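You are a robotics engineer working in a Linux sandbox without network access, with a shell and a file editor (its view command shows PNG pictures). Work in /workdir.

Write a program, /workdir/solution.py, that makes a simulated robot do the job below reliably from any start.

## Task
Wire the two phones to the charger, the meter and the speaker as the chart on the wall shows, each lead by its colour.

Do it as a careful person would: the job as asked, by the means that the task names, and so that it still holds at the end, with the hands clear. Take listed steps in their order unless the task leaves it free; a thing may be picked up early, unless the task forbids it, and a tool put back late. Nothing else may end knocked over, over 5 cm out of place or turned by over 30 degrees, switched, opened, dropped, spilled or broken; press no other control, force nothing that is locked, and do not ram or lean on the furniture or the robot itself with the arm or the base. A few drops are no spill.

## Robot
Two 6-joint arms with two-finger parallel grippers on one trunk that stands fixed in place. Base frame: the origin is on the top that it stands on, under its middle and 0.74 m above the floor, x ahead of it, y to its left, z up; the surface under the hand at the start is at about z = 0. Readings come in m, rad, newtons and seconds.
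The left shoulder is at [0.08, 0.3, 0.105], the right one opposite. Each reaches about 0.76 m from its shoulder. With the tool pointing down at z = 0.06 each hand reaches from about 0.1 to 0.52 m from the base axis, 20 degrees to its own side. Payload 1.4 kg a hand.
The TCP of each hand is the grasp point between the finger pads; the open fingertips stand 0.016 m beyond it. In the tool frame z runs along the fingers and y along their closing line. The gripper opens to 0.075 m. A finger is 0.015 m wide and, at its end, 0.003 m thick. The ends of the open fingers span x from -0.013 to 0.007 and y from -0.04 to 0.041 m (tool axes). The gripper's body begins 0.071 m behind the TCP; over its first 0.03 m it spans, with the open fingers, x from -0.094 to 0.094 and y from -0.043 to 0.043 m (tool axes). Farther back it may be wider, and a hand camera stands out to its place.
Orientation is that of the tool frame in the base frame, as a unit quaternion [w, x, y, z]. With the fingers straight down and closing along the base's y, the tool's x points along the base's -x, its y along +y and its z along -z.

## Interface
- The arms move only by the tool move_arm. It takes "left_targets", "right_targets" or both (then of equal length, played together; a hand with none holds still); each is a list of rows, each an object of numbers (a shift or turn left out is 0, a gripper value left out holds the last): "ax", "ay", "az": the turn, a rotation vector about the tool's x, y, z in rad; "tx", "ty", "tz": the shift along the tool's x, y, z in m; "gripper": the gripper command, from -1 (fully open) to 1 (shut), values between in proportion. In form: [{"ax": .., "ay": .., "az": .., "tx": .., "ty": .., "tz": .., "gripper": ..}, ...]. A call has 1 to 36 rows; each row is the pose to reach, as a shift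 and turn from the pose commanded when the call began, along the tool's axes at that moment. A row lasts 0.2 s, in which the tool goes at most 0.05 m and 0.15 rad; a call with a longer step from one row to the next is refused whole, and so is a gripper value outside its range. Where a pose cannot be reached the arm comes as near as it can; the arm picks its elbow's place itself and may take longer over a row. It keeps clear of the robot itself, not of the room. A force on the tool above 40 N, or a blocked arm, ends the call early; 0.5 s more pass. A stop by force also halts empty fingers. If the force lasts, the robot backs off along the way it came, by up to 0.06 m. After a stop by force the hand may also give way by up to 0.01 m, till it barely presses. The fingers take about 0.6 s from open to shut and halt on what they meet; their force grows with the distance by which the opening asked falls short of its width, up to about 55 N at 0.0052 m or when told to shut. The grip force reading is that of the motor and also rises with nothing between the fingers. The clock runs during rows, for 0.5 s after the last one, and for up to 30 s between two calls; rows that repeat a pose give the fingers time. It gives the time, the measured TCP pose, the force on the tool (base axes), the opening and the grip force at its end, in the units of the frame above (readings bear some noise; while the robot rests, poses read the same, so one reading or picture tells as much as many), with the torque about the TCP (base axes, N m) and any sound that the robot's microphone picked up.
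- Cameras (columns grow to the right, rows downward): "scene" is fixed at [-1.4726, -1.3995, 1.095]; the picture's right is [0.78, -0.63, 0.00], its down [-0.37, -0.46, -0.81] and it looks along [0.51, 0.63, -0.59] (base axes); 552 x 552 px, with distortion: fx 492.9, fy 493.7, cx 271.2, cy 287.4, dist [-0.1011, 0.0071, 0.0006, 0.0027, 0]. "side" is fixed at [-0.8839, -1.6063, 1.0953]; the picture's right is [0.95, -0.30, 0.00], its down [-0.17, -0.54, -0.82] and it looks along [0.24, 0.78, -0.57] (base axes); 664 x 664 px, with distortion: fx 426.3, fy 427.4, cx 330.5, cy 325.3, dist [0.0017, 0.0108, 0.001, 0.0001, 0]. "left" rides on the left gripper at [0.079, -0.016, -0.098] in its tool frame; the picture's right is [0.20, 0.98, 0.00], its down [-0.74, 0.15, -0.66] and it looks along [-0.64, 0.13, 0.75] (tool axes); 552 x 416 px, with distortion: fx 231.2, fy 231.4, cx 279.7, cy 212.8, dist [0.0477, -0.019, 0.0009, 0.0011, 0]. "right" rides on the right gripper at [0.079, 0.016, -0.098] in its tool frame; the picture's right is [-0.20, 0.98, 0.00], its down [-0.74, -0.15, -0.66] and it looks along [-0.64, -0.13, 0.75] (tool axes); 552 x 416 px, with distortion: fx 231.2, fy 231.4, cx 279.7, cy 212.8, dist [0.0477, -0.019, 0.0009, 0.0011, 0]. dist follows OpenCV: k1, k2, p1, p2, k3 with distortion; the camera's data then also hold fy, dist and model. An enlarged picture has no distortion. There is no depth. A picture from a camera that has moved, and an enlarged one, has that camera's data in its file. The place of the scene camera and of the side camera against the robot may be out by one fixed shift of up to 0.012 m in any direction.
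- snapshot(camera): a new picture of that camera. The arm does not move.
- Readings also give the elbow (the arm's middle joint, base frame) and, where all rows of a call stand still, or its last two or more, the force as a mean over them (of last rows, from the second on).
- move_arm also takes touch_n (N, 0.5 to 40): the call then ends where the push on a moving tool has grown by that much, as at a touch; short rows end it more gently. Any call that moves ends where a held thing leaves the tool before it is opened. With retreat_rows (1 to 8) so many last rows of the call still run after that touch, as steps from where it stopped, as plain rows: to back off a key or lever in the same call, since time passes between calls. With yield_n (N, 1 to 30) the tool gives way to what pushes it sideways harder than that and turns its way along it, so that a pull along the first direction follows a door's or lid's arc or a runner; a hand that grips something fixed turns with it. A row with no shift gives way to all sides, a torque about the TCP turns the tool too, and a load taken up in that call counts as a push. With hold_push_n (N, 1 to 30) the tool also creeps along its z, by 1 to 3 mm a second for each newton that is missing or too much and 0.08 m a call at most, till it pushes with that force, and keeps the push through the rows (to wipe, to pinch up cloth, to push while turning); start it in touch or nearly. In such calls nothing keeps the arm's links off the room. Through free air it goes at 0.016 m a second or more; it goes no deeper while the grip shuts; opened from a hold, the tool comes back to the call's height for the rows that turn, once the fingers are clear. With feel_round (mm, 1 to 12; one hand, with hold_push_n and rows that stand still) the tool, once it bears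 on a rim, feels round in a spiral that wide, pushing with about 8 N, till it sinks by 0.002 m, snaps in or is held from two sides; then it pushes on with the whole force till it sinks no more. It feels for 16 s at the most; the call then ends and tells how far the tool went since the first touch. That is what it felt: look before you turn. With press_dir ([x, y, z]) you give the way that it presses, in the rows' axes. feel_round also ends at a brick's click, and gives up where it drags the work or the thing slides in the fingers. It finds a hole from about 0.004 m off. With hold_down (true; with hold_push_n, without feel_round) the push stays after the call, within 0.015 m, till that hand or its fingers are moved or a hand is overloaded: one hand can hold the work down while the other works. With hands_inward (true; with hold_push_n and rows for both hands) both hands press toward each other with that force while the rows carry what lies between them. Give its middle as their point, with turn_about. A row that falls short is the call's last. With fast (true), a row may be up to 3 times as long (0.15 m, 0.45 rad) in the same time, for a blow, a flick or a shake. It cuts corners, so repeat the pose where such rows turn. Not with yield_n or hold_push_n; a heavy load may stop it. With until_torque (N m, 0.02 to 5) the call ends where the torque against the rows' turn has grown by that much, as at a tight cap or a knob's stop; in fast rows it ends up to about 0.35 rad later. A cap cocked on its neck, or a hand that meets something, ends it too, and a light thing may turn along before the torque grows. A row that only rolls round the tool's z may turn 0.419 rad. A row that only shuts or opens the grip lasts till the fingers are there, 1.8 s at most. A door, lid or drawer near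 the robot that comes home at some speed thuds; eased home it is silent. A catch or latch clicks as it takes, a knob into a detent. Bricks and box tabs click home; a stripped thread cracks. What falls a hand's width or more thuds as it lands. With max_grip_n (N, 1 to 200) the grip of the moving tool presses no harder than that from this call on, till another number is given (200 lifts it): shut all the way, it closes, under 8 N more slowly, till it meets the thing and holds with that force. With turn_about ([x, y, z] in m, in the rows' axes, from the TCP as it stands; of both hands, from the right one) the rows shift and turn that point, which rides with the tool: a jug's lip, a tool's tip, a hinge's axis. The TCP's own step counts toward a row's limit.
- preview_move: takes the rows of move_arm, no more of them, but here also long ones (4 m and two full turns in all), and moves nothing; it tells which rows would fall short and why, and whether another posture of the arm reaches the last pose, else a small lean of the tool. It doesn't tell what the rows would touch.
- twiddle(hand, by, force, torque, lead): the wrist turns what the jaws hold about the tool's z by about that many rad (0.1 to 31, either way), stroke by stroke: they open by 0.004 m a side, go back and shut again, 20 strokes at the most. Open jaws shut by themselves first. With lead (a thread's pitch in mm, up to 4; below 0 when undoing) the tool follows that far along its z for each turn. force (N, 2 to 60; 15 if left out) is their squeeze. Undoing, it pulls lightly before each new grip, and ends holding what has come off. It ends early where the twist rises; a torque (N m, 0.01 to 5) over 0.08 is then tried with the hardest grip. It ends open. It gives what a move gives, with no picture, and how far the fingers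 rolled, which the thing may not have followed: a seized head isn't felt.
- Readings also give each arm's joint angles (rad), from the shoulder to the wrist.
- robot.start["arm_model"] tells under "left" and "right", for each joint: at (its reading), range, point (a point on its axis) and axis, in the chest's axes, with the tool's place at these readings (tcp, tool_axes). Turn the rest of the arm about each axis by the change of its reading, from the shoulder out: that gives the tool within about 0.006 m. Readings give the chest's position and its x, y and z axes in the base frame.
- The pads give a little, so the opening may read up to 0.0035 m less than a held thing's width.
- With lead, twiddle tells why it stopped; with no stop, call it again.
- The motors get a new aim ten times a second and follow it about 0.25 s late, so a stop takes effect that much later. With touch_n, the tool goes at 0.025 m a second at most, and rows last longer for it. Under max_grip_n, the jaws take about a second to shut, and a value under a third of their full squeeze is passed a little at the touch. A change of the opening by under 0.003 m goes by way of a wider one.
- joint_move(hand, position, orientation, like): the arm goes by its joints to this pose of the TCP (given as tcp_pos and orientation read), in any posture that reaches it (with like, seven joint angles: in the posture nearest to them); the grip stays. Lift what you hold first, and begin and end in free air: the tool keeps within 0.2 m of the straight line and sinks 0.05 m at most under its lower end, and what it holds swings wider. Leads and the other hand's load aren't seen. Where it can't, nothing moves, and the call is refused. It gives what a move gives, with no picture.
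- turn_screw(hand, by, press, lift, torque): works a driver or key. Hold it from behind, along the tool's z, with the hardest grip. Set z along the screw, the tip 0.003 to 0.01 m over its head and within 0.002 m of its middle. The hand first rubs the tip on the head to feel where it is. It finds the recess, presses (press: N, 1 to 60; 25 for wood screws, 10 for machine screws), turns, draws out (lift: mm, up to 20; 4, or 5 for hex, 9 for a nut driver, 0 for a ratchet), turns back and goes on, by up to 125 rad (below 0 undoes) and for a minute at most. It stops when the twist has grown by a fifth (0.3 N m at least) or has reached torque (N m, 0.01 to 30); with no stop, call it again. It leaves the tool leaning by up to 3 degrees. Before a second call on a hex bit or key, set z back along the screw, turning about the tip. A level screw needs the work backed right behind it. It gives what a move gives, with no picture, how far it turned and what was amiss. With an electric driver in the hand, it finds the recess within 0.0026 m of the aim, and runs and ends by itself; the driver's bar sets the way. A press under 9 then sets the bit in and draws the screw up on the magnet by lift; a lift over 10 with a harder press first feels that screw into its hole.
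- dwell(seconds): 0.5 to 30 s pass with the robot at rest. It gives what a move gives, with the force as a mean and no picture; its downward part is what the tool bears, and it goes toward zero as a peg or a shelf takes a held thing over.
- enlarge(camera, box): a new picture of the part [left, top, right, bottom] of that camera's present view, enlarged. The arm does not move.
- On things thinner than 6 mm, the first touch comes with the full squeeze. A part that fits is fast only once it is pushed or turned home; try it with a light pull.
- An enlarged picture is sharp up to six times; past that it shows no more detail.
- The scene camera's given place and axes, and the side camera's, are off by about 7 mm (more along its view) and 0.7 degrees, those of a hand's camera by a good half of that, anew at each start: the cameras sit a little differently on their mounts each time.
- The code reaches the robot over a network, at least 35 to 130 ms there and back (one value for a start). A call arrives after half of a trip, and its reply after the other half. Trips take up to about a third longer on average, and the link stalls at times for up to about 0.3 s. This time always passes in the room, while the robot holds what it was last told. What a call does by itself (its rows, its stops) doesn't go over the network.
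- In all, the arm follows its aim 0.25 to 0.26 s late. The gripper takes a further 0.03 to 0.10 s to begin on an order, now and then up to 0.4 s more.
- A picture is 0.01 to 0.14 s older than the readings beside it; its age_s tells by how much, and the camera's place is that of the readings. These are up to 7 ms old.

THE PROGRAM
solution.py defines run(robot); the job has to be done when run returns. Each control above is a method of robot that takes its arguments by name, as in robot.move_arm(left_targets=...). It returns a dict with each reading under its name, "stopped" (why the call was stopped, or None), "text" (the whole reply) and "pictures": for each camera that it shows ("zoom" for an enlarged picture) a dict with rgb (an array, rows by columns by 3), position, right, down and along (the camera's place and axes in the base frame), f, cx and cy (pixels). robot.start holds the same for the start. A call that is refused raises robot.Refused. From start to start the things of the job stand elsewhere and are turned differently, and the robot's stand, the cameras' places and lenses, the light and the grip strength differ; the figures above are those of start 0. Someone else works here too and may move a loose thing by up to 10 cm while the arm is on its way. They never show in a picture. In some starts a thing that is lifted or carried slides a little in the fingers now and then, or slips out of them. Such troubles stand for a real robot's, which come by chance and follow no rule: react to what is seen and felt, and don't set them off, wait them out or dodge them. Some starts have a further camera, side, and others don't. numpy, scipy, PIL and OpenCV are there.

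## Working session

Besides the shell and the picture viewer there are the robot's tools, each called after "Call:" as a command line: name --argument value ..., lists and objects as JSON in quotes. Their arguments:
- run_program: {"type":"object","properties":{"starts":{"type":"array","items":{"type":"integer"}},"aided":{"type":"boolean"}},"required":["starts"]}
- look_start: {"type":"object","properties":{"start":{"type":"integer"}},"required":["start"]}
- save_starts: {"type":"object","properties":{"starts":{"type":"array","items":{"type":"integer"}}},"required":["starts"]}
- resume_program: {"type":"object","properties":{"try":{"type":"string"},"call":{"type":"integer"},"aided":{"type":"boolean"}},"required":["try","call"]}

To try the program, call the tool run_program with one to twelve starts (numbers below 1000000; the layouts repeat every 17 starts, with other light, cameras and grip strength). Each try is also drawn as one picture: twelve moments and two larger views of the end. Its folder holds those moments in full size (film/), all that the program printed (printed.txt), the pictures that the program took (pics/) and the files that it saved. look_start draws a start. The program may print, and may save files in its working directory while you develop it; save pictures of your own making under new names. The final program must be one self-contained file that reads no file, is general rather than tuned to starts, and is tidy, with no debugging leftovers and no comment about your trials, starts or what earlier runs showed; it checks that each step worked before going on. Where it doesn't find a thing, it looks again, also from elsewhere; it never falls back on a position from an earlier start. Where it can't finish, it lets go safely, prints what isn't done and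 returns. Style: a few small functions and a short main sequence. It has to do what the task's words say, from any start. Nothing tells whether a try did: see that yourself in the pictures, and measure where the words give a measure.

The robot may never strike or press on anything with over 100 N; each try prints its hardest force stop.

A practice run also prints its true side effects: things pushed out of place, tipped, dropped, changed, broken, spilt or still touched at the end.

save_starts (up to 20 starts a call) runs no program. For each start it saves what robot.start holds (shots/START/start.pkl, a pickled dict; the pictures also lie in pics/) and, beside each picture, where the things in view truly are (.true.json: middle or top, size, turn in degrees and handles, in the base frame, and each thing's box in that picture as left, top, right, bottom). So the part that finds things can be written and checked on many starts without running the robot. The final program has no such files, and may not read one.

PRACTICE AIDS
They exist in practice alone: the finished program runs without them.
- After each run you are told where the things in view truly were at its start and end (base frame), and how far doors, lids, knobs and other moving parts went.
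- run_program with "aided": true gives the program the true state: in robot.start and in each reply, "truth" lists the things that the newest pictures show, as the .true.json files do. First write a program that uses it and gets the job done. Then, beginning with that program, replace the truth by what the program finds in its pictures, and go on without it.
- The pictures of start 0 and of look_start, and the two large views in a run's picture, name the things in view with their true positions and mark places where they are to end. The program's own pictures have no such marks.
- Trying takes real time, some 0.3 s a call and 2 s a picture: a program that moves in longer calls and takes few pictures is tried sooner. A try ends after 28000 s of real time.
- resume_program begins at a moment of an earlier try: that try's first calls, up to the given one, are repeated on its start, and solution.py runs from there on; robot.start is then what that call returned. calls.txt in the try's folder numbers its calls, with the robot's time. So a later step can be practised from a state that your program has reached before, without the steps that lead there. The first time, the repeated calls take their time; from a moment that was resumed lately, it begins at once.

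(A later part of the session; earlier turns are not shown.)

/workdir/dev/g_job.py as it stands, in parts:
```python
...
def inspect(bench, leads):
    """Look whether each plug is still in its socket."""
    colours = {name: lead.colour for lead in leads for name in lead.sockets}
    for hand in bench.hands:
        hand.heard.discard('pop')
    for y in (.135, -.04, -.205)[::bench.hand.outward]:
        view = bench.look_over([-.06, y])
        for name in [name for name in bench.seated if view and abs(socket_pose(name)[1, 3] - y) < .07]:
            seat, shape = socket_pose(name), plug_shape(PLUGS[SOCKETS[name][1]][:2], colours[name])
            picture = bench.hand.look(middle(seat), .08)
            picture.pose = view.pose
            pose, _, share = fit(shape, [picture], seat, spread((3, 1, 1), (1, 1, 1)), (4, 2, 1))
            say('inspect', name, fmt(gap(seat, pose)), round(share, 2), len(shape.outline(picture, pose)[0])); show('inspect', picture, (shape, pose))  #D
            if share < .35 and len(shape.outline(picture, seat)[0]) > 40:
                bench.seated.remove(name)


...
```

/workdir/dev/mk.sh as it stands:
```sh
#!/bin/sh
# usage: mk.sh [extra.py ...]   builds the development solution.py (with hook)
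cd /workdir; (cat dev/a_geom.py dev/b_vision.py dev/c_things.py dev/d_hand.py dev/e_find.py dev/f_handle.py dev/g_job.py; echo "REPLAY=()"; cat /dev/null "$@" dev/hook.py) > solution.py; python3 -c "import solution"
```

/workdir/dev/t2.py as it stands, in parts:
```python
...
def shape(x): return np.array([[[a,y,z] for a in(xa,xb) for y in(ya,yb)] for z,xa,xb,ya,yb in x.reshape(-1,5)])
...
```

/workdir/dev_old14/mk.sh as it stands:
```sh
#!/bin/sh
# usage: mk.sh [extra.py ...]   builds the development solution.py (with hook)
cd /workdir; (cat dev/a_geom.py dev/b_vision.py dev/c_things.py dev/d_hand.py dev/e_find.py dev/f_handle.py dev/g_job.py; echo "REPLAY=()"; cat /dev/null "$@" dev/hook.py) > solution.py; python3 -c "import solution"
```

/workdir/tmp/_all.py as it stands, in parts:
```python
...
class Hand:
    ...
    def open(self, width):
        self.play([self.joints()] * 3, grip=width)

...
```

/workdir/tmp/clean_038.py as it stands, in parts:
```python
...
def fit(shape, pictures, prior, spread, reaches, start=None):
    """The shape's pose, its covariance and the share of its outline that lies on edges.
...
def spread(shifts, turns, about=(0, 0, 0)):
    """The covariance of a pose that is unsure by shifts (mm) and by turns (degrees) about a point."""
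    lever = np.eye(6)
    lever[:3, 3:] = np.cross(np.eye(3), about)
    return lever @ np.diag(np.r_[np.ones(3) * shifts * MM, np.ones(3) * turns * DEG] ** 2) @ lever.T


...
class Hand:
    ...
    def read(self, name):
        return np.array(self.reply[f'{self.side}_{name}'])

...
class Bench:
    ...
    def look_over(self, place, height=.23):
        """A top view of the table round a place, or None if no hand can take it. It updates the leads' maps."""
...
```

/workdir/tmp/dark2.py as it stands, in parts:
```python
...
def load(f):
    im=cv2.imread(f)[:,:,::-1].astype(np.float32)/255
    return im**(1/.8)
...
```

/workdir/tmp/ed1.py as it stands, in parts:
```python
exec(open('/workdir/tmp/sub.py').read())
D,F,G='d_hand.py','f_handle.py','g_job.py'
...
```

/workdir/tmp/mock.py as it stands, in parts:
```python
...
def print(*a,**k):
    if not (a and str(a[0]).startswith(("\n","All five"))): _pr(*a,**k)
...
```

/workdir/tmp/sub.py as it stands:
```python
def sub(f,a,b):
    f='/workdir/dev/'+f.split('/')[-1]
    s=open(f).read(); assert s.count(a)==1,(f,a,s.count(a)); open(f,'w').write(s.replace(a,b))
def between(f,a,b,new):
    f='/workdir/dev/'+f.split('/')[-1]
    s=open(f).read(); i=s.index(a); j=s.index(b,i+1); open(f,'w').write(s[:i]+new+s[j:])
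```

Call:
run_program --starts '[255,256,259,261,262,263,264,267,268,269,270,271]'

```text
start 255: the program ran to its end; ended at 1027 s after 683 calls; force stops 0; side effects: none; picture: runs/038_start255/film.png
truly, at the start (base frame, m): black lead middle [0.278, 0.228, 0.002]; black plug middle [0.386, 0.232, 0.005], turned -102.0 degrees; black plug middle [0.374, 0.179, 0.005], turned -102.0 degrees; orange lead middle [0.263, 0.038, 0.002]; orange plug middle [0.35, 0.099, 0.005], turned -70.0 degrees; orange plug middle [0.367, 0.047, 0.004], turned -70.0 degrees; red lead middle [0.308, -0.079, 0.003]; red plug middle [0.396, -0.019, 0.006], turned -72.0 degrees; red plug middle [0.413, -0.07, 0.006], turned -72.0 degrees; purple lead middle [0.187, -0.07, 0.002]; purple plug middle [0.288, -0.037, 0.005], turned -86.0 degrees; purple plug middle [0.29, -0.091, 0.004], turned -86.0 degrees; blue lead middle [0.271, -0.258, 0.002]; blue plug middle [0.375, -0.25, 0.004], turned -101.0 degrees; blue plug middle [0.367, -0.303, 0.005], turned -101.0 degrees; pink phone middle [0.531, -0.263, 0.038], turned -90.0 degrees
truly, at the end (base frame, m): black lead middle [0.352, 0.125, 0.021]; black plug middle [0.454, 0.155, 0.046], turned -90.0 degrees; black plug middle [0.454, 0.097, 0.038], turned -90.0 degrees; orange lead middle [0.362, -0.121, 0.027]; orange plug middle [0.452, -0.082, 0.046], turned 90.0 degrees; orange plug middle [0.45, -0.146, 0.046], turned 90.0 degrees; red lead middle [0.361, 0.096, 0.027]; red plug middle [0.452, 0.195, 0.046], turned -90.0 degrees; purple lead middle [0.352, -0.223, 0.022]; purple plug middle [0.451, -0.186, 0.046], turned -90.0 degrees; purple plug middle [0.45, -0.263, 0.038], turned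 -90.0 degrees; blue lead middle [0.353, 0.017, 0.022]; blue plug middle [0.45, 0.07, 0.038], turned -90.0 degrees; blue plug middle [0.452, -0.04, 0.046], turned -90.0 degrees; blue swivel cap middle [0.26, -0.428, 0.007], turned -90.0 degrees; purple swivel cap middle [0.308, -0.428, 0.007], turned -90.0 degrees
Trying again: another lead lies across one orange plug
All five leads are plugged in.

start 256: the program ran to its end; ended at 792 s after 560 calls; force stops 0; side effects: none; picture: runs/038_start256/film.png
truly, at the start (base frame, m): black lead middle [0.18, 0.291, 0.002]; black plug middle [0.288, 0.297, 0.005], turned -101.0 degrees; orange lead middle [0.27, 0.152, 0.004]; orange plug middle [0.357, 0.213, 0.005], turned -70.0 degrees; orange plug middle [0.374, 0.162, 0.004], turned -70.0 degrees; red lead middle [0.252, 0.093, 0.002]; red plug middle [0.358, 0.1, 0.006], turned -101.0 degrees; red plug middle [0.348, 0.047, 0.006], turned -101.0 degrees; purple lead middle [0.254, -0.025, 0.002]; purple plug middle [0.339, -0.087, 0.004], turned -111.0 degrees; blue lead middle [0.254, -0.23, 0.002]; blue plug middle [0.342, -0.172, 0.004], turned -72.0 degrees; blue plug middle [0.36, -0.223, 0.005], turned -72.0 degrees; test speaker middle [0.499, 0.275, 0.066], turned -90.0 degrees; guide disc middle [0.46, -0.335, 0.009], turned -90.0 degrees; lock knob middle [0.365, -0.38, 0.009], turned -90.0 degrees
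truly, at the end (base frame, m): black lead middle [0.352, 0.228, 0.021]; black plug middle [0.454, 0.255, 0.046], turned -90.0 degrees; black plug middle [0.454, 0.197, 0.038], turned -90.0 degrees; orange lead middle [0.353, -0.014, 0.024]; orange plug middle [0.452, 0.018, 0.046], turned -90.0 degrees; orange plug middle [0.45, -0.046, 0.046], turned -90.0 degrees; red lead middle [0.361, 0.198, 0.027]; red plug middle [0.452, 0.295, 0.046], turned -89.0 degrees; red plug middle [0.452, 0.102, 0.046], turned -90.0 degrees; purple lead middle [0.352, -0.123, 0.022]; purple plug middle [0.451, -0.086, 0.046], turned -90.0 degrees; purple plug middle [0.45, -0.163, 0.038], turned -90.0 degrees; blue lead middle [0.353, 0.116, 0.022]; blue plug middle [0.45, 0.169, 0.038], turned -90.0 degrees; blue plug middle [0.452, 0.06, 0.046], turned -90.0 degrees; orange swivel cap middle [0.26, -0.376, 0.007], turned -90.0 degrees
All five leads are plugged in.

start 259: the program ran to its end; ended at 859 s after 597 calls; force stops 0; side effects: none; picture: runs/038_start259/film.png
truly, at the start (base frame, m): black lead middle [0.182, 0.202, 0.002]; orange lead middle [0.283, 0.109, 0.002]; orange plug middle [0.374, 0.164, 0.005], turned -74.0 degrees; orange plug middle [0.387, 0.111, 0.004], turned -74.0 degrees; red lead middle [0.237, 0.015, 0.002]; purple lead middle [0.276, -0.109, 0.003]; purple plug middle [0.375, -0.069, 0.005], turned -84.0 degrees; purple plug middle [0.38, -0.123, 0.004], turned -84.0 degrees; blue lead middle [0.197, -0.127, 0.002]; blue plug middle [0.297, -0.161, 0.005], turned -94.0 degrees; test speaker middle [0.499, 0.225, 0.066], turned -90.0 degrees; red swivel cap middle [0.308, -0.33, 0.007], turned -90.0 degrees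; guide disc middle [0.46, -0.385, 0.009], turned -90.0 degrees; purple swivel cap middle [0.308, -0.378, 0.007], turned -90.0 degrees; lock knob middle [0.365, -0.43, 0.009], turned -90.0 degrees; pink phone middle [0.531, -0.213, 0.038], turned -90.0 degrees
truly, at the end (base frame, m): black lead middle [0.352, 0.178, 0.021]; black plug middle [0.454, 0.147, 0.038], turned -90.0 degrees; orange lead middle [0.353, -0.062, 0.024]; orange plug middle [0.452, -0.032, 0.046], turned -90.0 degrees; orange plug middle [0.45, -0.096, 0.046], turned -90.0 degrees; red lead middle [0.361, 0.149, 0.027]; purple lead middle [0.352, -0.172, 0.022]; purple plug middle [0.452, -0.136, 0.046], turned -90.0 degrees; purple plug middle [0.45, -0.213, 0.038], turned -90.0 degrees; blue lead middle [0.353, 0.066, 0.022]; blue plug middle [0.45, 0.12, 0.037], turned -90.0 degrees; blue plug middle [0.452, 0.01, 0.046], turned -90.0 degrees; orange swivel cap middle [0.26, -0.426, 0.007], turned -90.0 degrees; blue swivel cap middle [0.26, -0.378, 0.007], turned -90.0 degrees; green swivel cap middle [0.308, -0.426, 0.007], turned -90.0 degrees; purple swivel cap middle [0.308, -0.378, 0.007], turned -90.0 degrees
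All five leads are plugged in.

start 261: the program ran to its end; ended at 814 s after 563 calls; force stops 0; side effects: none; picture: runs/038_start261/film.png
truly, at the start (base frame, m): black lead middle [0.234, 0.336, 0.002]; black plug middle [0.34, 0.361, 0.005], turned -91.0 degrees; black plug middle [0.339, 0.307, 0.005], turned -91.0 degrees; orange lead middle [0.197, 0.113, 0.002]; orange plug middle [0.274, 0.186, 0.005], turned -61.0 degrees; orange plug middle [0.298, 0.138, 0.004], turned -61.0 degrees; red lead middle [0.199, 0.014, 0.002]; red plug middle [0.275, 0.088, 0.006], turned -61.0 degrees; red plug middle [0.302, 0.041, 0.006], turned -61.0 degrees; purple lead middle [0.228, -0.091, 0.002]; purple plug middle [0.32, -0.04, 0.005], turned -75.0 degrees; purple plug middle [0.332, -0.092, 0.004], turned -75.0 degrees; blue lead middle [0.244, -0.206, 0.002]; blue plug middle [0.322, -0.136, 0.004], turned -63.0 degrees; blue plug middle [0.347, -0.184, 0.005], turned -63.0 degrees; test speaker middle [0.449, 0.275, 0.066], turned -90.0 degrees
truly, at the end (base frame, m): black lead middle [0.305, 0.212, 0.02]; black plug middle [0.404, 0.255, 0.046], turned -90.0 degrees; black plug middle [0.404, 0.197, 0.038], turned -90.0 degrees; orange lead middle [0.303, -0.013, 0.024]; orange plug middle [0.402, 0.018, 0.046], turned -90.0 degrees; orange plug middle [0.4, -0.046, 0.046], turned -90.0 degrees; red lead middle [0.311, 0.2, 0.026]; red plug middle [0.402, 0.295, 0.046], turned -90.0 degrees; red plug middle [0.402, 0.102, 0.046], turned -90.0 degrees; purple lead middle [0.302, -0.122, 0.022]; purple plug middle [0.402, -0.086, 0.046], turned -90.0 degrees; purple plug middle [0.4, -0.163, 0.038], turned -90.0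 degrees; blue lead middle [0.303, 0.118, 0.022]; blue plug middle [0.4, 0.17, 0.037], turned -90.0 degrees; blue plug middle [0.402, 0.06, 0.046], turned -90.0 degrees; green swivel cap middle [0.258, -0.376, 0.007], turned -90.0 degrees
All five leads are plugged in.

start 262: the program ran to its end; ended at 971 s after 632 calls; force stops 0; side effects: none; picture: runs/038_start262/film.png
truly, at the start (base frame, m): black lead middle [0.193, 0.275, 0.003]; black plug middle [0.301, 0.287, 0.005], turned -99.0 degrees; black plug middle [0.293, 0.233, 0.006], turned -98.0 degrees; orange lead middle [0.299, 0.226, 0.002]; orange plug middle [0.404, 0.235, 0.005], turned -100.0 degrees; orange plug middle [0.394, 0.182, 0.004], turned -100.0 degrees; red lead middle [0.283, 0.055, 0.003]; red plug middle [0.365, 0.121, 0.006], turned -68.0 degrees; red plug middle [0.39, 0.072, 0.006], turned -67.0 degrees; purple lead middle [0.26, 0.03, 0.003]; purple plug middle [0.362, 0.013, 0.005], turned -112.0 degrees; purple plug middle [0.342, -0.037, 0.004], turned -111.0 degrees; blue lead middle [0.285, -0.111, 0.002]; blue plug middle [0.387, -0.089, 0.004], turned -93.0 degrees; blue plug middle [0.385, -0.143, 0.005], turned -93.0 degrees; test speaker middle [0.499, 0.325, 0.066], turned -90.0 degrees
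truly, at the end (base frame, m): black lead middle [0.352, 0.272, 0.021]; black plug middle [0.454, 0.305, 0.046], turned -90.0 degrees; black plug middle [0.454, 0.247, 0.037], turned -90.0 degrees; orange lead middle [0.353, 0.038, 0.024]; orange plug middle [0.452, 0.068, 0.046], turned -90.0 degrees; orange plug middle [0.45, 0.004, 0.046], turned -90.0 degrees; red lead middle [0.361, 0.249, 0.027]; red plug middle [0.452, 0.345, 0.046], turned -90.0 degrees; red plug middle [0.452, 0.152, 0.046], turned -90.0 degrees; purple lead middle [0.352, -0.072, 0.022]; purple plug middle [0.452, -0.036, 0.046], turned -90.0 degrees; purple plug middle [0.45, -0.113, 0.038], turned -90.0 degrees; blue lead middle [0.353, 0.167, 0.022]; blue plug middle [0.45, 0.22, 0.038], turned -90.0 degrees; blue plug middle [0.452, 0.11, 0.046], turned -90.0 degrees; orange swivel cap middle [0.26, -0.326, 0.007], turned -90.0 degrees
All five leads are plugged in.

start 263: the program ran to its end; ended at 996 s after 653 calls; force stops 0; side effects: none; picture: runs/038_start263/film.png
truly, at the start (base frame, m): black lead middle [0.283, 0.241, 0.002]; black plug middle [0.388, 0.266, 0.005], turned -91.0 degrees; black plug middle [0.387, 0.212, 0.005], turned -91.0 degrees; orange lead middle [0.271, 0.151, 0.002]; orange plug middle [0.376, 0.166, 0.005], turned -97.0 degrees; orange plug middle [0.369, 0.112, 0.004], turned -97.0 degrees; red lead middle [0.291, -0.025, 0.003]; red plug middle [0.386, 0.023, 0.006], turned -78.0 degrees; red plug middle [0.397, -0.029, 0.006], turned -79.0 degrees; purple lead middle [0.286, -0.079, 0.003]; purple plug middle [0.389, -0.099, 0.005], turned -108.0 degrees; purple plug middle [0.369, -0.138, 0.004], turned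 -112.0 degrees; blue lead middle [0.325, -0.278, 0.002]; blue plug middle [0.421, -0.237, 0.004], turned -82.0 degrees; blue plug middle [0.43, -0.291, 0.005], turned -82.0 degrees; test speaker middle [0.499, 0.225, 0.066], turned -90.0 degrees
truly, at the end (base frame, m): black lead middle [0.352, 0.174, 0.021]; black plug middle [0.454, 0.205, 0.046], turned -90.0 degrees; black plug middle [0.454, 0.147, 0.037], turned -90.0 degrees; orange lead middle [0.353, -0.065, 0.024]; orange plug middle [0.452, -0.032, 0.046], turned -90.0 degrees; orange plug middle [0.45, -0.096, 0.046], turned -90.0 degrees; red lead middle [0.361, 0.149, 0.028]; red plug middle [0.452, 0.052, 0.045], turned 90.0 degrees; red plug middle [0.452, 0.245, 0.046], turned 91.0 degrees; purple lead middle [0.367, -0.189, 0.023]; purple plug middle [0.452, -0.136, 0.046], turned 90.0 degrees; purple plug middle [0.45, -0.213, 0.037], turned 90.0 degrees; blue lead middle [0.37, 0.065, 0.026]; blue plug middle [0.45, 0.12, 0.037], turned 90.0 degrees; blue plug middle [0.452, 0.01, 0.046], turned 90.0 degrees; orange swivel cap middle [0.26, -0.426, 0.007], turned -90.0 degrees
All five leads are plugged in.

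start 264: the program ran to its end; ended at 801 s after 560 calls; force stops 0; side effects: none; picture: runs/038_start264/film.png
truly, at the start (base frame, m): black lead middle [0.253, 0.245, 0.002]; black plug middle [0.32, 0.33, 0.005], turned -53.0 degrees; black plug middle [0.353, 0.286, 0.005], turned -53.0 degrees; orange lead middle [0.309, 0.143, 0.002]; orange plug middle [0.399, 0.197, 0.005], turned -72.0 degrees; orange plug middle [0.415, 0.146, 0.004], turned -73.0 degrees; red lead middle [0.296, 0.061, 0.002]; red plug middle [0.395, 0.101, 0.006], turned -83.0 degrees; red plug middle [0.402, 0.047, 0.006], turned -83.0 degrees; purple lead middle [0.264, -0.02, 0.002]; purple plug middle [0.37, -0.023, 0.005], turned -107.0 degrees; purple plug middle [0.353, -0.075, 0.004], turned -107.0 degrees; blue lead middle [0.235, -0.184, 0.002]; blue plug middle [0.338, -0.168, 0.004], turned -96.0 degrees; blue plug middle [0.333, -0.222, 0.005], turned -96.0 degrees; test speaker middle [0.499, 0.275, 0.066], turned -90.0 degrees
truly, at the end (base frame, m): black lead middle [0.353, 0.215, 0.021]; black plug middle [0.454, 0.255, 0.046], turned -90.0 degrees; black plug middle [0.454, 0.197, 0.038], turned -90.0 degrees; orange lead middle [0.353, -0.013, 0.024]; orange plug middle [0.452, 0.018, 0.046], turned -90.0 degrees; orange plug middle [0.45, -0.046, 0.046], turned -90.0 degrees; red lead middle [0.361, 0.2, 0.027]; red plug middle [0.452, 0.295, 0.046], turned -90.0 degrees; red plug middle [0.452, 0.102, 0.046], turned -90.0 degrees; purple lead middle [0.352, -0.122, 0.022]; purple plug middle [0.451, -0.086, 0.046], turned -90.0 degrees; purple plug middle [0.45, -0.163, 0.038], turned -90.0 degrees; blue lead middle [0.353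, 0.117, 0.022]; blue plug middle [0.45, 0.17, 0.037], turned -90.0 degrees; blue plug middle [0.452, 0.06, 0.046], turned -90.0 degrees; orange swivel cap middle [0.26, -0.376, 0.007], turned -90.0 degrees
All five leads are plugged in.

start 267: the program ran to its end; ended at 921 s after 625 calls; force stops 0; side effects: none; picture: runs/038_start267/film.png
truly, at the start (base frame, m): black lead middle [0.227, 0.231, 0.002]; black plug middle [0.316, 0.272, 0.005], turned -66.0 degrees; black plug middle [0.341, 0.226, 0.005], turned -62.0 degrees; orange lead middle [0.186, 0.21, 0.006]; orange plug middle [0.269, 0.245, 0.007], turned 123.0 degrees; orange plug middle [0.256, 0.138, 0.011], turned 37.0 degrees; red lead middle [0.24, 0.166, 0.004]; red plug middle [0.339, 0.163, 0.006], turned -108.0 degrees; red plug middle [0.338, 0.117, 0.006], turned -109.0 degrees; purple lead middle [0.157, 0.004, 0.003]; purple plug middle [0.254, 0.057, 0.005], turned -74.0 degrees; blue lead middle [0.106, -0.069, 0.003]; blue plug middle [0.205, -0.069, 0.004], turned -104.0 degrees; blue plug middle [0.203, -0.118, 0.005], turned -104.0 degrees; test speaker middle [0.449, 0.275, 0.066], turned -90.0 degrees; guide disc middle [0.41, -0.335, 0.009], turned -90.0 degrees
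truly, at the end (base frame, m): black lead middle [0.308, 0.254, 0.021]; black plug middle [0.404, 0.255, 0.046], turned -90.0 degrees; black plug middle [0.404, 0.197, 0.038], turned -90.0 degrees; orange lead middle [0.305, -0.016, 0.031]; orange plug middle [0.402, 0.018, 0.046], turned 90.0 degrees; orange plug middle [0.4, -0.046, 0.046], turned 90.0 degrees; red lead middle [0.312, 0.198, 0.025]; red plug middle [0.402, 0.295, 0.046], turned -89.0 degrees; red plug middle [0.402, 0.102, 0.046], turned -90.0 degrees; purple lead middle [0.302, -0.122, 0.022]; purple plug middle [0.402, -0.086, 0.046], turned -90.0 degrees; purple plug middle [0.4, -0.163, 0.038], turned -90.0 degrees; blue lead middle [0.303, 0.119, 0.022]; blue plug middle [0.4, 0.17, 0.038], turned -90.0 degrees; blue plug middle [0.402, 0.06, 0.046], turned -90.0 degrees; green swivel cap middle [0.258, -0.376, 0.007], turned -90.0 degrees
All five leads are plugged in.

start 268: the program ran to its end; ended at 840 s after 578 calls; force stops 0; side effects: none; picture: runs/038_start268/film.png
truly, at the start (base frame, m): black lead middle [0.301, 0.293, 0.002]; black plug middle [0.403, 0.259, 0.005], turned -123.0 degrees; black plug middle [0.374, 0.213, 0.005], turned -123.0 degrees; orange lead middle [0.253, 0.078, 0.003]; orange plug middle [0.355, 0.136, 0.005], turned -70.0 degrees; orange plug middle [0.344, 0.074, 0.004], turned -69.0 degrees; red lead middle [0.256, 0.006, 0.003]; red plug middle [0.351, 0.018, 0.006], turned -104.0 degrees; red plug middle [0.362, -0.038, 0.006], turned -100.0 degrees; purple lead middle [0.295, -0.106, 0.002]; purple plug middle [0.397, -0.078, 0.005], turned -89.0 degrees; purple plug middle [0.397, -0.132, 0.004], turned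 -89.0 degrees; blue lead middle [0.254, -0.189, 0.002]; blue plug middle [0.358, -0.186, 0.004], turned -103.0 degrees; blue plug middle [0.347, -0.239, 0.005], turned -103.0 degrees; test speaker middle [0.499, 0.225, 0.066], turned -90.0 degrees
truly, at the end (base frame, m): black lead middle [0.352, 0.179, 0.021]; black plug middle [0.454, 0.205, 0.046], turned -90.0 degrees; black plug middle [0.454, 0.147, 0.038], turned -90.0 degrees; orange lead middle [0.353, -0.062, 0.024]; orange plug middle [0.452, -0.032, 0.046], turned -90.0 degrees; orange plug middle [0.45, -0.096, 0.046], turned -90.0 degrees; red lead middle [0.361, 0.148, 0.027]; red plug middle [0.452, 0.245, 0.046], turned -90.0 degrees; red plug middle [0.452, 0.052, 0.046], turned -91.0 degrees; purple lead middle [0.352, -0.172, 0.022]; purple plug middle [0.452, -0.136, 0.046], turned -90.0 degrees; purple plug middle [0.45, -0.213, 0.038], turned -90.0 degrees; blue lead middle [0.353, 0.066, 0.022]; blue plug middle [0.45, 0.12, 0.037], turned -90.0 degrees; blue plug middle [0.452, 0.01, 0.046], turned -90.0 degrees; orange swivel cap middle [0.26, -0.426, 0.007], turned -90.0 degrees
All five leads are plugged in.

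start 269: the program ran to its end; ended at 869 s after 583 calls; force stops 0; side effects: none; picture: runs/038_start269/film.png
truly, at the start (base frame, m): black lead middle [0.283, 0.219, 0.002]; black plug middle [0.371, 0.282, 0.005], turned -69.0 degrees; black plug middle [0.391, 0.232, 0.005], turned -69.0 degrees; orange lead middle [0.273, 0.18, 0.002]; orange plug middle [0.372, 0.143, 0.005], turned -125.0 degrees; orange plug middle [0.339, 0.099, 0.004], turned -126.0 degrees; red lead middle [0.296, 0.094, 0.002]; red plug middle [0.402, 0.084, 0.006], turned -111.0 degrees; purple lead middle [0.29, -0.1, 0.002]; purple plug middle [0.392, -0.072, 0.005], turned -89.0 degrees; purple plug middle [0.391, -0.126, 0.004], turned -89.0 degrees; blue lead middle [0.222, -0.168, 0.002]; blue plug middle [0.326, -0.162, 0.004], turned -102.0 degrees; blue plug middle [0.316, -0.215, 0.005], turned -102.0 degrees; test speaker middle [0.499, 0.225, 0.066], turned -90.0 degrees; red swivel cap middle [0.308, -0.33, 0.007], turned -90.0 degrees
truly, at the end (base frame, m): black lead middle [0.353, 0.183, 0.021]; black plug middle [0.454, 0.205, 0.046], turned -90.0 degrees; black plug middle [0.454, 0.147, 0.038], turned -90.0 degrees; orange lead middle [0.353, -0.063, 0.024]; orange plug middle [0.452, -0.032, 0.046], turned -90.0 degrees; orange plug middle [0.45, -0.096, 0.046], turned -90.0 degrees; red lead middle [0.361, 0.149, 0.026]; red plug middle [0.452, 0.245, 0.046], turned -90.0 degrees; purple lead middle [0.352, -0.172, 0.022]; purple plug middle [0.452, -0.136, 0.046], turned -90.0 degrees; purple plug middle [0.45, -0.213, 0.038], turned -90.0 degrees; blue lead middle [0.353, 0.067, 0.022]; blue plug middle [0.45, 0.12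, 0.037], turned -90.0 degrees; blue plug middle [0.452, 0.01, 0.046], turned -90.0 degrees; orange swivel cap middle [0.26, -0.426, 0.007], turned -90.0 degrees; green swivel cap middle [0.308, -0.426, 0.007], turned -90.0 degrees
All five leads are plugged in.

start 270: the program ran to its end; ended at 806 s after 550 calls; force stops 0; side effects: none; picture: runs/038_start270/film.png
truly, at the start (base frame, m): black lead middle [0.277, 0.17, 0.003]; black plug middle [0.368, 0.229, 0.005], turned -71.0 degrees; black plug middle [0.386, 0.179, 0.005], turned -71.0 degrees; orange lead middle [0.286, 0.105, 0.003]; orange plug middle [0.391, 0.092, 0.005], turned -110.0 degrees; red lead middle [0.258, -0.039, 0.002]; red plug middle [0.354, -0.083, 0.006], turned -100.0 degrees; purple lead middle [0.286, -0.182, 0.004]; purple plug middle [0.376, -0.132, 0.005], turned -78.0 degrees; purple plug middle [0.392, -0.182, 0.004], turned -80.0 degrees; blue lead middle [0.3, -0.233, 0.002]; blue plug middle [0.401, -0.261, 0.004], turned -120.0 degrees; blue plug middle [0.374, -0.308, 0.005], turned -121.0 degrees; pink phone middle [0.531, -0.263, 0.038], turned -90.0 degrees; test speaker middle [0.499, 0.175, 0.066], turned -90.0 degrees; red swivel cap middle [0.308, -0.38, 0.007], turned -90.0 degrees
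truly, at the end (base frame, m): black lead middle [0.352, 0.131, 0.021]; black plug middle [0.454, 0.155, 0.046], turned -90.0 degrees; black plug middle [0.454, 0.097, 0.038], turned -90.0 degrees; orange lead middle [0.353, -0.114, 0.024]; orange plug middle [0.452, -0.082, 0.046], turned -90.0 degrees; orange plug middle [0.45, -0.146, 0.046], turned -90.0 degrees; red lead middle [0.361, 0.099, 0.027]; purple lead middle [0.352, -0.222, 0.022]; purple plug middle [0.452, -0.186, 0.046], turned -90.0 degrees; purple plug middle [0.45, -0.263, 0.038], turned -90.0 degrees; blue lead middle [0.353, 0.019, 0.022]; blue plug middle [0.45, 0.07, 0.038], turned -90.0 degrees; blue plug middle [0.452, -0.04, 0.046], turned -90.0 degrees; blue swivel cap middle [0.26, -0.428, 0.007], turned -90.0 degrees; purple swivel cap middle [0.308, -0.428, 0.007], turned -90.0 degrees; yellow swivel cap middle [0.26, -0.38, 0.007], turned -90.0 degrees
All five leads are plugged in.

start 271: the program ran to its end; ended at 870 s after 596 calls; force stops 0; side effects: none; picture: runs/038_start271/film.png
truly, at the start (base frame, m): black lead middle [0.305, 0.296, 0.002]; black plug middle [0.407, 0.261, 0.005], turned -124.0 degrees; black plug middle [0.377, 0.216, 0.005], turned -124.0 degrees; orange lead middle [0.267, 0.128, 0.002]; orange plug middle [0.373, 0.131, 0.005], turned -103.0 degrees; orange plug middle [0.36, 0.079, 0.004], turned -103.0 degrees; red lead middle [0.255, -0.077, 0.003]; red plug middle [0.319, 0.008, 0.006], turned -52.0 degrees; red plug middle [0.352, -0.035, 0.006], turned -51.0 degrees; purple lead middle [0.317, -0.104, 0.003]; purple plug middle [0.412, -0.06, 0.005], turned -81.0 degrees; purple plug middle [0.421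, -0.113, 0.004], turned -81.0 degrees; blue lead middle [0.275, -0.286, 0.002]; blue plug middle [0.366, -0.243, 0.004], turned -72.0 degrees; blue plug middle [0.384, -0.294, 0.005], turned -72.0 degrees; test speaker middle [0.499, 0.225, 0.066], turned -90.0 degrees
truly, at the end (base frame, m): black lead middle [0.352, 0.17, 0.02]; black plug middle [0.454, 0.205, 0.046], turned -90.0 degrees; black plug middle [0.454, 0.147, 0.038], turned -90.0 degrees; orange lead middle [0.353, -0.063, 0.024]; orange plug middle [0.452, -0.032, 0.046], turned -90.0 degrees; orange plug middle [0.45, -0.096, 0.046], turned -90.0 degrees; red lead middle [0.361, 0.15, 0.026]; red plug middle [0.452, 0.245, 0.046], turned -90.0 degrees; red plug middle [0.452, 0.052, 0.046], turned -90.0 degrees; purple lead middle [0.352, -0.174, 0.022]; purple plug middle [0.451, -0.136, 0.046], turned -90.0 degrees; purple plug middle [0.45, -0.213, 0.038], turned -90.0 degrees; blue lead middle [0.354, 0.076, 0.023]; blue plug middle [0.45, 0.12, 0.038], turned -90.0 degrees; orange swivel cap middle [0.26, -0.426, 0.007], turned -90.0 degrees; blue swivel cap middle [0.26, -0.378, 0.007], turned -90.0 degrees
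All five leads are plugged in.
```

```bash
cd /workdir; cat tmp/pp.py; tail -22 runs/038_start259/calls.txt | cut -c1-110; ls runs/038_start259/pics | tail -6
```

```text
import sys,pickle,cv2,numpy as np
run=sys.argv[1]; cols=int(sys.argv[2]); cell=int(sys.argv[3])
start,log=pickle.load(open('/workdir/runs/'+run+'/log.pkl','rb'))
ims=[]
for n in map(int,sys.argv[4:]):
    while not log[n-1][2].get('pictures'): n+=1
    im=cv2.imdecode(list(log[n-1][2]['pictures'].values())[0]['rgb'],1)[::-1,::-1,::-1]
    im=cv2.resize(im,(cell,int(cell*.755)),interpolation=cv2.INTER_AREA); cv2.putText(im,str(n),(4,16),0,.5,(0,255,255)); ims.append(im)
h=ims[0].shape[0]; r=np.zeros((h*-(-len(ims)//cols),cell*cols,3),np.uint8)
for k,i in enumerate(ims): r[k//cols*h:k//cols*h+h,k%cols*cell:k%cols*cell+cell]=i
cv2.imwrite('/workdir/tmp/m.jpg',r)
576 840.1 s move_arm
577 841.7 s move_arm
578 842.8 s move_arm
579 844.0 s move_arm
580 846.0 s move_arm
581 846.0 s enlarge
582 846.3 s enlarge
583 846.4 s enlarge
584 846.5 s enlarge
585 849.4 s move_arm
586 853.6 s move_arm
587 853.6 s enlarge
588 853.9 s enlarge
589 854.0 s enlarge
590 854.1 s enlarge
591 856.1 s move_arm
592 856.1 s enlarge
593 856.4 s enlarge
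594 856.5 s enlarge
595 856.6 s enlarge
596 856.7 s enlarge
597 859.3 s move_arm
647_zoom.json
647_zoom.png
648_zoom.json
648_zoom.png
650_zoom.json
650_zoom.png
```

```bash
cd /workdir; cat > tmp/endpics.py <<'E'
import sys,glob,cv2,numpy as np,json
rows=[]
for r in sys.argv[1:]:
    fs=sorted(glob.glob('/workdir/runs/%s/pics/*_zoom.png'%r),key=lambda f:int(f.split('/')[-1].split('_')[0]))[-13:]
    ims=[]
    for f in fs:
        j=json.load(open(f[:-3]+'json'))
        if j.get('f',j.get('fx'))<500: continue
        im=cv2.imread(f)[::-1,::-1]; h,w=im.shape[:2]; im=im[:,(w-h)//2:(w+h)//2]
        im=cv2.resize(im,(138,138),interpolation=cv2.INTER_AREA); ims.append(im)
    ims+= [np.zeros((138,138,3),np.uint8)]*(10-len(ims)); row=np.hstack(ims[:10]); cv2.putText(row,r[-3:],(2,14),0,.5,(0,255,255)); rows.append(row)
cv2.imwrite('/workdir/tmp/a.png',np.vstack(rows))
E
python3 tmp/endpics.py 038_start{255,259,269,270,271}
```

```text
(no output)
```

View /workdir/tmp/a.png

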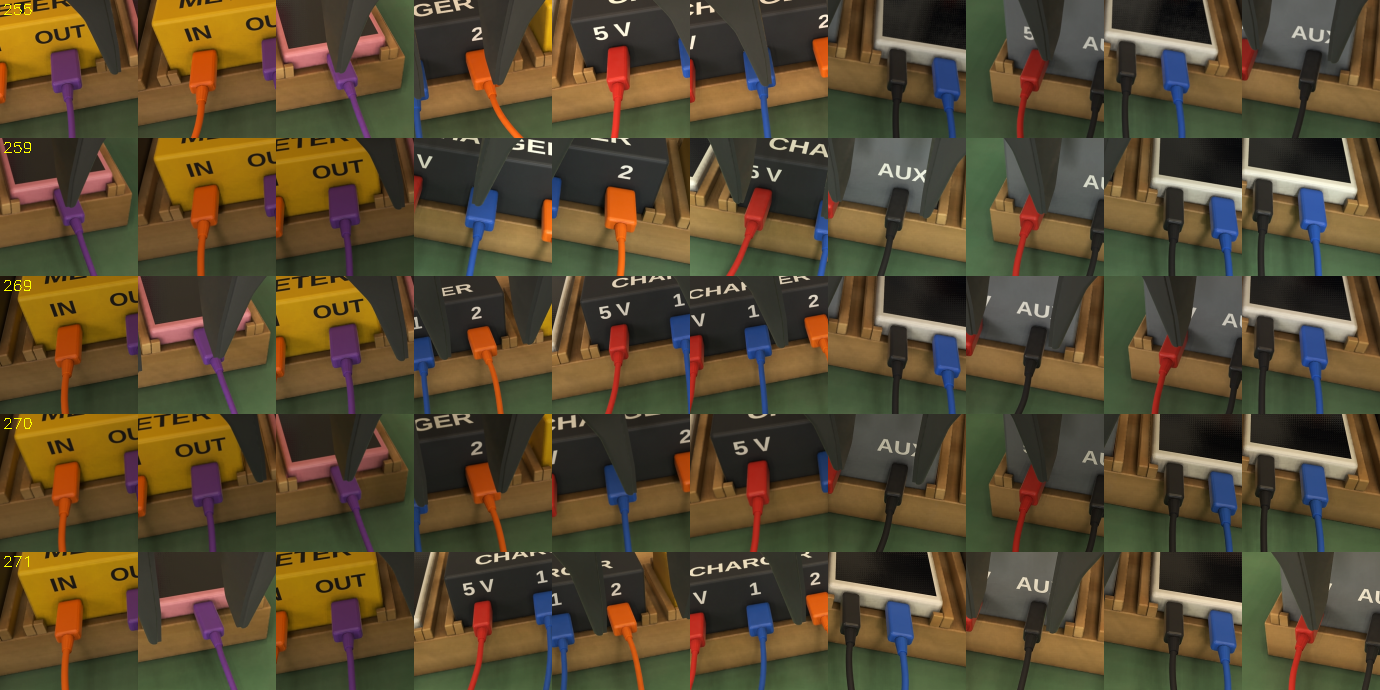

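```bash
cd /workdir; grep -h '\] inspect' runs/03[67]_start*/printed.txt | awk '{n=$NF; s=$(NF-1); t++; if(n<=40){b++; print}; if (s<.6) print "LOW",$0} END{print t,b}' | cut -c1-110; grep -h -E "Trying again|Laying a plug|Starting over|No loose" runs/03[5678]_start*/printed.txt | sed -E 's/(black|blue|orange|purple|red)/X/' | cut -c1-110| sort | uniq -c | sort -rn; grep -h '^  !' runs/03[567]_start*/printed.txt | sed -E 's/[0-9]+/N/g' | cut -c1-120 | sort | uniq -c | sort -rn | head -20
```

```text
[636] inspect speaker 5 V [0.7 0.4 0.3 | -0.1 -0.0 0.2] 1.0 19
[609] inspect speaker 5 V [0.2 0.4 0.3 | -0.2 0.1 -0.1] 1.0 39
LOW [610] inspect white phone USB [-0.6 0.2 -0.1 | 0.1 0.0 -0.2] 0.18 87
[794] inspect speaker 5 V [0.2 0.3 0.3 | -0.2 -0.0 0.3] 0.9 31
[771] inspect pink phone USB [0.7 0.4 0.0 | -0.1 -0.1 -0.3] 0.97 34
[609] inspect speaker 5 V [0.2 0.3 0.5 | -0.7 -0.1 0.5] 1.0 30
[652] inspect speaker 5 V [0.2 0.1 0.2 | -0.2 0.0 0.3] 0.97 35
[646] inspect speaker 5 V [0.7 0.1 0.2 | -0.1 -0.0 0.3] 0.95 20
[632] inspect speaker AUX [-0.1 -0.2 0.1 | -0.2 0.0 -0.3] 0.58 31
LOW [632] inspect speaker AUX [-0.1 -0.2 0.1 | -0.2 0.0 -0.3] 0.58 31
[589] inspect speaker 5 V [0.5 0.2 -0.0 | 0.1 -0.0 -0.2] 0.69 29
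[563] inspect pink phone USB [0.8 0.4 0.3 | -0.1 -0.1 -0.4] 0.97 37
[734] inspect speaker 5 V [0.7 0.4 0.2 | 0.0 0.1 -0.1] 0.93 14
[579] inspect pink phone USB [0.7 -0.0 0.2 | -0.2 -0.2 -0.4] 0.97 35
[586] inspect speaker 5 V [0.3 0.4 0.1 | 0.0 -0.1 0.5] 0.89 37
[597] inspect meter IN [0.4 0.3 0.1 | 0.1 -0.0 0.2] 0.56 39
LOW [597] inspect meter IN [0.4 0.3 0.1 | 0.1 -0.0 0.2] 0.56 39
248 14
     21 Trying again: one X plug is no longer where it was
     10 Trying again: another lead lies across one X plug
      6 Laying a plug down again: one X plug has shifted in the fingers
      3 Trying again: the fingers do not close on one X plug alone
      3 Laying a plug down again: the X plug does not go into white phone jack
      1 Trying again: stopped in row 7 (left hand): the force on the tool passed its limit at 40 N (the readings are f
      1 Trying again: stopped in row 11 (left hand): the force on the tool passed its limit at 40 N (the readings are 
      1 No loose X plug is in sight and within reach.
    361   ![N] heard: snap
    353   ![N] head pan, tilt: [N.N, N.N]
      9   ![N] stopped in row N (left hand): the arm was blocked; the commanded pose is now the measured one
      2   ![N] stopped in row N (left hand): the force on the tool passed its limit at N N (the readings are from after the stop
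      2   ![N] stopped in row N (left hand): the arm was blocked (hand on something outside); the commanded pose is now the meas
      2   ![N] heard: pop
      1   ![N] left hand out of reach, approached as far as the arm can: row N (row N: the arm can't take that pose from this po
```

```bash
cd /workdir; python3 - <<'E'
exec(open('/workdir/tmp/sub.py').read())
sub('g_job.py',"bench.look_over([-.06, y])","bench.look_over([-.035, y])")
sub('g_job.py',"""            pose, _, share = fit(shape, [picture], seat, spread((3, 1, 1), (1, 1, 1)), (4, 2, 1))
""","""            share = fit(shape, [picture], seat, spread((3, 1, 1), (1, 1, 1)), (4, 2, 1))[2]
            pose = fit(shape, [picture], seat, spread((3, 1, 1), (1, 1, 1)), (4, 2, 1))[0]  #D
""")
print([n%17 for n in (85012,527131,800899,209873,680025,37774,944435,132216,343450,16985,566664,765011)])
E
sh dev/mk.sh
```

```text
[12, 12, 12, 8, 8, 0, 0, 7, 16, 2, 3, 11]
```

Call:
run_program --starts '[85012,527131,800899,209873,680025,37774,944435,132216,343450,16985,566664,765011]'

```text
start 85012: the program ran to its end; ended at 1121 s after 736 calls; force stops 0; side effects: none; picture: runs/039_start85012/film.png
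truly, at the start (base frame, m): black lead middle [0.227, 0.231, 0.002]; black plug middle [0.316, 0.272, 0.005], turned -66.0 degrees; black plug middle [0.341, 0.226, 0.005], turned -62.0 degrees; orange lead middle [0.186, 0.21, 0.006]; orange plug middle [0.256, 0.138, 0.011], turned 37.0 degrees; red lead middle [0.24, 0.166, 0.004]; red plug middle [0.339, 0.163, 0.006], turned -108.0 degrees; red plug middle [0.338, 0.117, 0.006], turned -109.0 degrees; purple lead middle [0.157, 0.004, 0.003]; purple plug middle [0.254, 0.057, 0.005], turned -74.0 degrees; purple plug middle [0.257, 0.004, 0.004], turned -75.0 degrees; blue lead middle [0.106, -0.069, 0.003]; blue plug middle [0.205, -0.069, 0.004], turned -104.0 degrees; blue plug middle [0.203, -0.118, 0.005], turned -104.0 degrees; test speaker middle [0.449, 0.275, 0.066], turned -90.0 degrees; guide disc middle [0.41, -0.335, 0.009], turned -90.0 degrees
truly, at the end (base frame, m): black lead middle [0.307, 0.252, 0.021]; black plug middle [0.404, 0.255, 0.046], turned -90.0 degrees; black plug middle [0.404, 0.197, 0.037], turned -90.0 degrees; orange lead middle [0.305, -0.018, 0.03]; orange plug middle [0.4, -0.046, 0.046], turned 90.0 degrees; red lead middle [0.314, 0.189, 0.023]; red plug middle [0.402, 0.295, 0.046], turned -90.0 degrees; red plug middle [0.402, 0.102, 0.046], turned -90.0 degrees; purple lead middle [0.302, -0.124, 0.022]; purple plug middle [0.402, -0.086, 0.046], turned -90.0 degrees; purple plug middle [0.4, -0.163, 0.038], turned -90.0 degrees; blue lead middle [0.328, 0.139, 0.023]; blue plug middle [0.4, 0.17, 0.038], turned 90.0 degrees; blue plug middle [0.402, 0.06, 0.046], turned -90.0 degrees; green swivel cap middle [0.258, -0.376, 0.007], turned -90.0 degrees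; lock knob middle [0.315, -0.38, 0.009], turned -90.0 degrees
                                                                                                                                                                                                                                                                                                                                                                                                                                                                                                                                                                                                                                                                                                                                                                                                                                                                                                                                                                                                                                                                                                                                                                                                                                                                                                                                                                                                                                                                                                                                                                                                                                                                                                                                                                                                                                                                                                                                                                                                                                                                                                                                                                                                                                                                                                                                                                                                                                 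                                                                                                                                                                 .

start 527131: the program ran to its end; ended at 924 s after 656 calls; force stops 0; side effects: none; picture: runs/039_start527131/film.png
truly, at the start (base frame, m): black lead middle [0.227, 0.231, 0.002]; black plug middle [0.316, 0.272, 0.005], turned -66.0 degrees; black plug middle [0.341, 0.226, 0.005], turned -62.0 degrees; orange lead middle [0.186, 0.21, 0.006]; orange plug middle [0.256, 0.138, 0.011], turned 37.0 degrees; red lead middle [0.24, 0.166, 0.004]; red plug middle [0.339, 0.163, 0.006], turned -108.0 degrees; red plug middle [0.338, 0.117, 0.006], turned -109.0 degrees; purple lead middle [0.157, 0.004, 0.003]; purple plug middle [0.254, 0.057, 0.005], turned -74.0 degrees; blue lead middle [0.106, -0.069, 0.003]; blue plug middle [0.205, -0.069, 0.004], turned -104.0 degrees; blue plug middle [0.203, -0.118, 0.005], turned -104.0 degrees; test speaker middle [0.449, 0.275, 0.066], turned -90.0 degrees; guide disc middle [0.41, -0.335, 0.009], turned -90.0 degrees; lock knob middle [0.315, -0.38, 0.009], turned -90.0 degrees
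truly, at the end (base frame, m): black lead middle [0.308, 0.254, 0.021]; black plug middle [0.404, 0.255, 0.046], turned -90.0 degrees; black plug middle [0.404, 0.197, 0.037], turned -90.0 degrees; orange lead middle [0.305, -0.016, 0.03]; orange plug middle [0.4, -0.046, 0.046], turned 90.0 degrees; red lead middle [0.312, 0.198, 0.025]; red plug middle [0.402, 0.295, 0.046], turned -90.0 degrees; red plug middle [0.402, 0.102, 0.046], turned -90.0 degrees; purple lead middle [0.302, -0.122, 0.022]; purple plug middle [0.402, -0.086, 0.046], turned -90.0 degrees; purple plug middle [0.4, -0.163, 0.038], turned -90.0 degrees; blue lead middle [0.303, 0.118, 0.022]; blue plug middle [0.4, 0.17, 0.037], turned -90.0 degrees; blue plug middle [0.402, 0.06, 0.046], turned -90.0 degrees; green swivel cap middle [0.258, -0.376, 0.007], turned -90.0 degrees; lock knob middle [0.315, -0.38, 0.009], turned -90.0 degrees
                                                                                                                                                                                                                                                                                                                                                                                                                                                                                                                                                                                                                                                                                                                                                                                                                                                                                                                                                                                                                                                                                                                                                                                                                                                                                                                                                                                                                                                                                                                               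                                                                                                                                                                                                                                                                                                                                                                                                                                                                                                                                                                                                                                                                                                                                                                                                                                                                                                                                                                                                                                                                   .

start 800899: the program ran to its end; ended at 819 s after 587 calls; force stops 0; side effects: none; picture: runs/039_start800899/film.png
truly, at the start (base frame, m): black lead middle [0.227, 0.231, 0.002]; black plug middle [0.316, 0.272, 0.005], turned -66.0 degrees; black plug middle [0.341, 0.226, 0.005], turned -62.0 degrees; orange lead middle [0.186, 0.21, 0.006]; orange plug middle [0.269, 0.245, 0.007], turned 123.0 degrees; red lead middle [0.24, 0.166, 0.004]; red plug middle [0.339, 0.163, 0.006], turned -108.0 degrees; red plug middle [0.338, 0.117, 0.006], turned -109.0 degrees; purple lead middle [0.157, 0.004, 0.003]; purple plug middle [0.254, 0.057, 0.005], turned -74.0 degrees; purple plug middle [0.257, 0.004, 0.004], turned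 -75.0 degrees; blue lead middle [0.106, -0.069, 0.003]; blue plug middle [0.205, -0.069, 0.004], turned -104.0 degrees; blue plug middle [0.203, -0.118, 0.005], turned -104.0 degrees; test speaker middle [0.449, 0.275, 0.066], turned -90.0 degrees; guide disc middle [0.41, -0.335, 0.009], turned -90.0 degrees
truly, at the end (base frame, m): black lead middle [0.306, 0.251, 0.021]; black plug middle [0.404, 0.255, 0.046], turned -90.0 degrees; black plug middle [0.404, 0.197, 0.037], turned -90.0 degrees; orange lead middle [0.305, -0.016, 0.03]; orange plug middle [0.402, 0.018, 0.046], turned 90.0 degrees; orange plug middle [0.4, -0.046, 0.046], turned 90.0 degrees; red lead middle [0.311, 0.199, 0.026]; red plug middle [0.402, 0.295, 0.046], turned -90.0 degrees; red plug middle [0.402, 0.102, 0.046], turned -90.0 degrees; purple lead middle [0.302, -0.124, 0.022]; purple plug middle [0.401, -0.086, 0.046], turned -90.0 degrees; purple plug middle [0.4, -0.163, 0.037], turned -90.0 degrees; blue lead middle [0.318, 0.118, 0.026]; blue plug middle [0.4, 0.17, 0.037], turned 90.0 degrees; blue plug middle [0.402, 0.06, 0.046], turned 90.0 degrees; green swivel cap middle [0.258, -0.376, 0.007], turned -90.0 degrees
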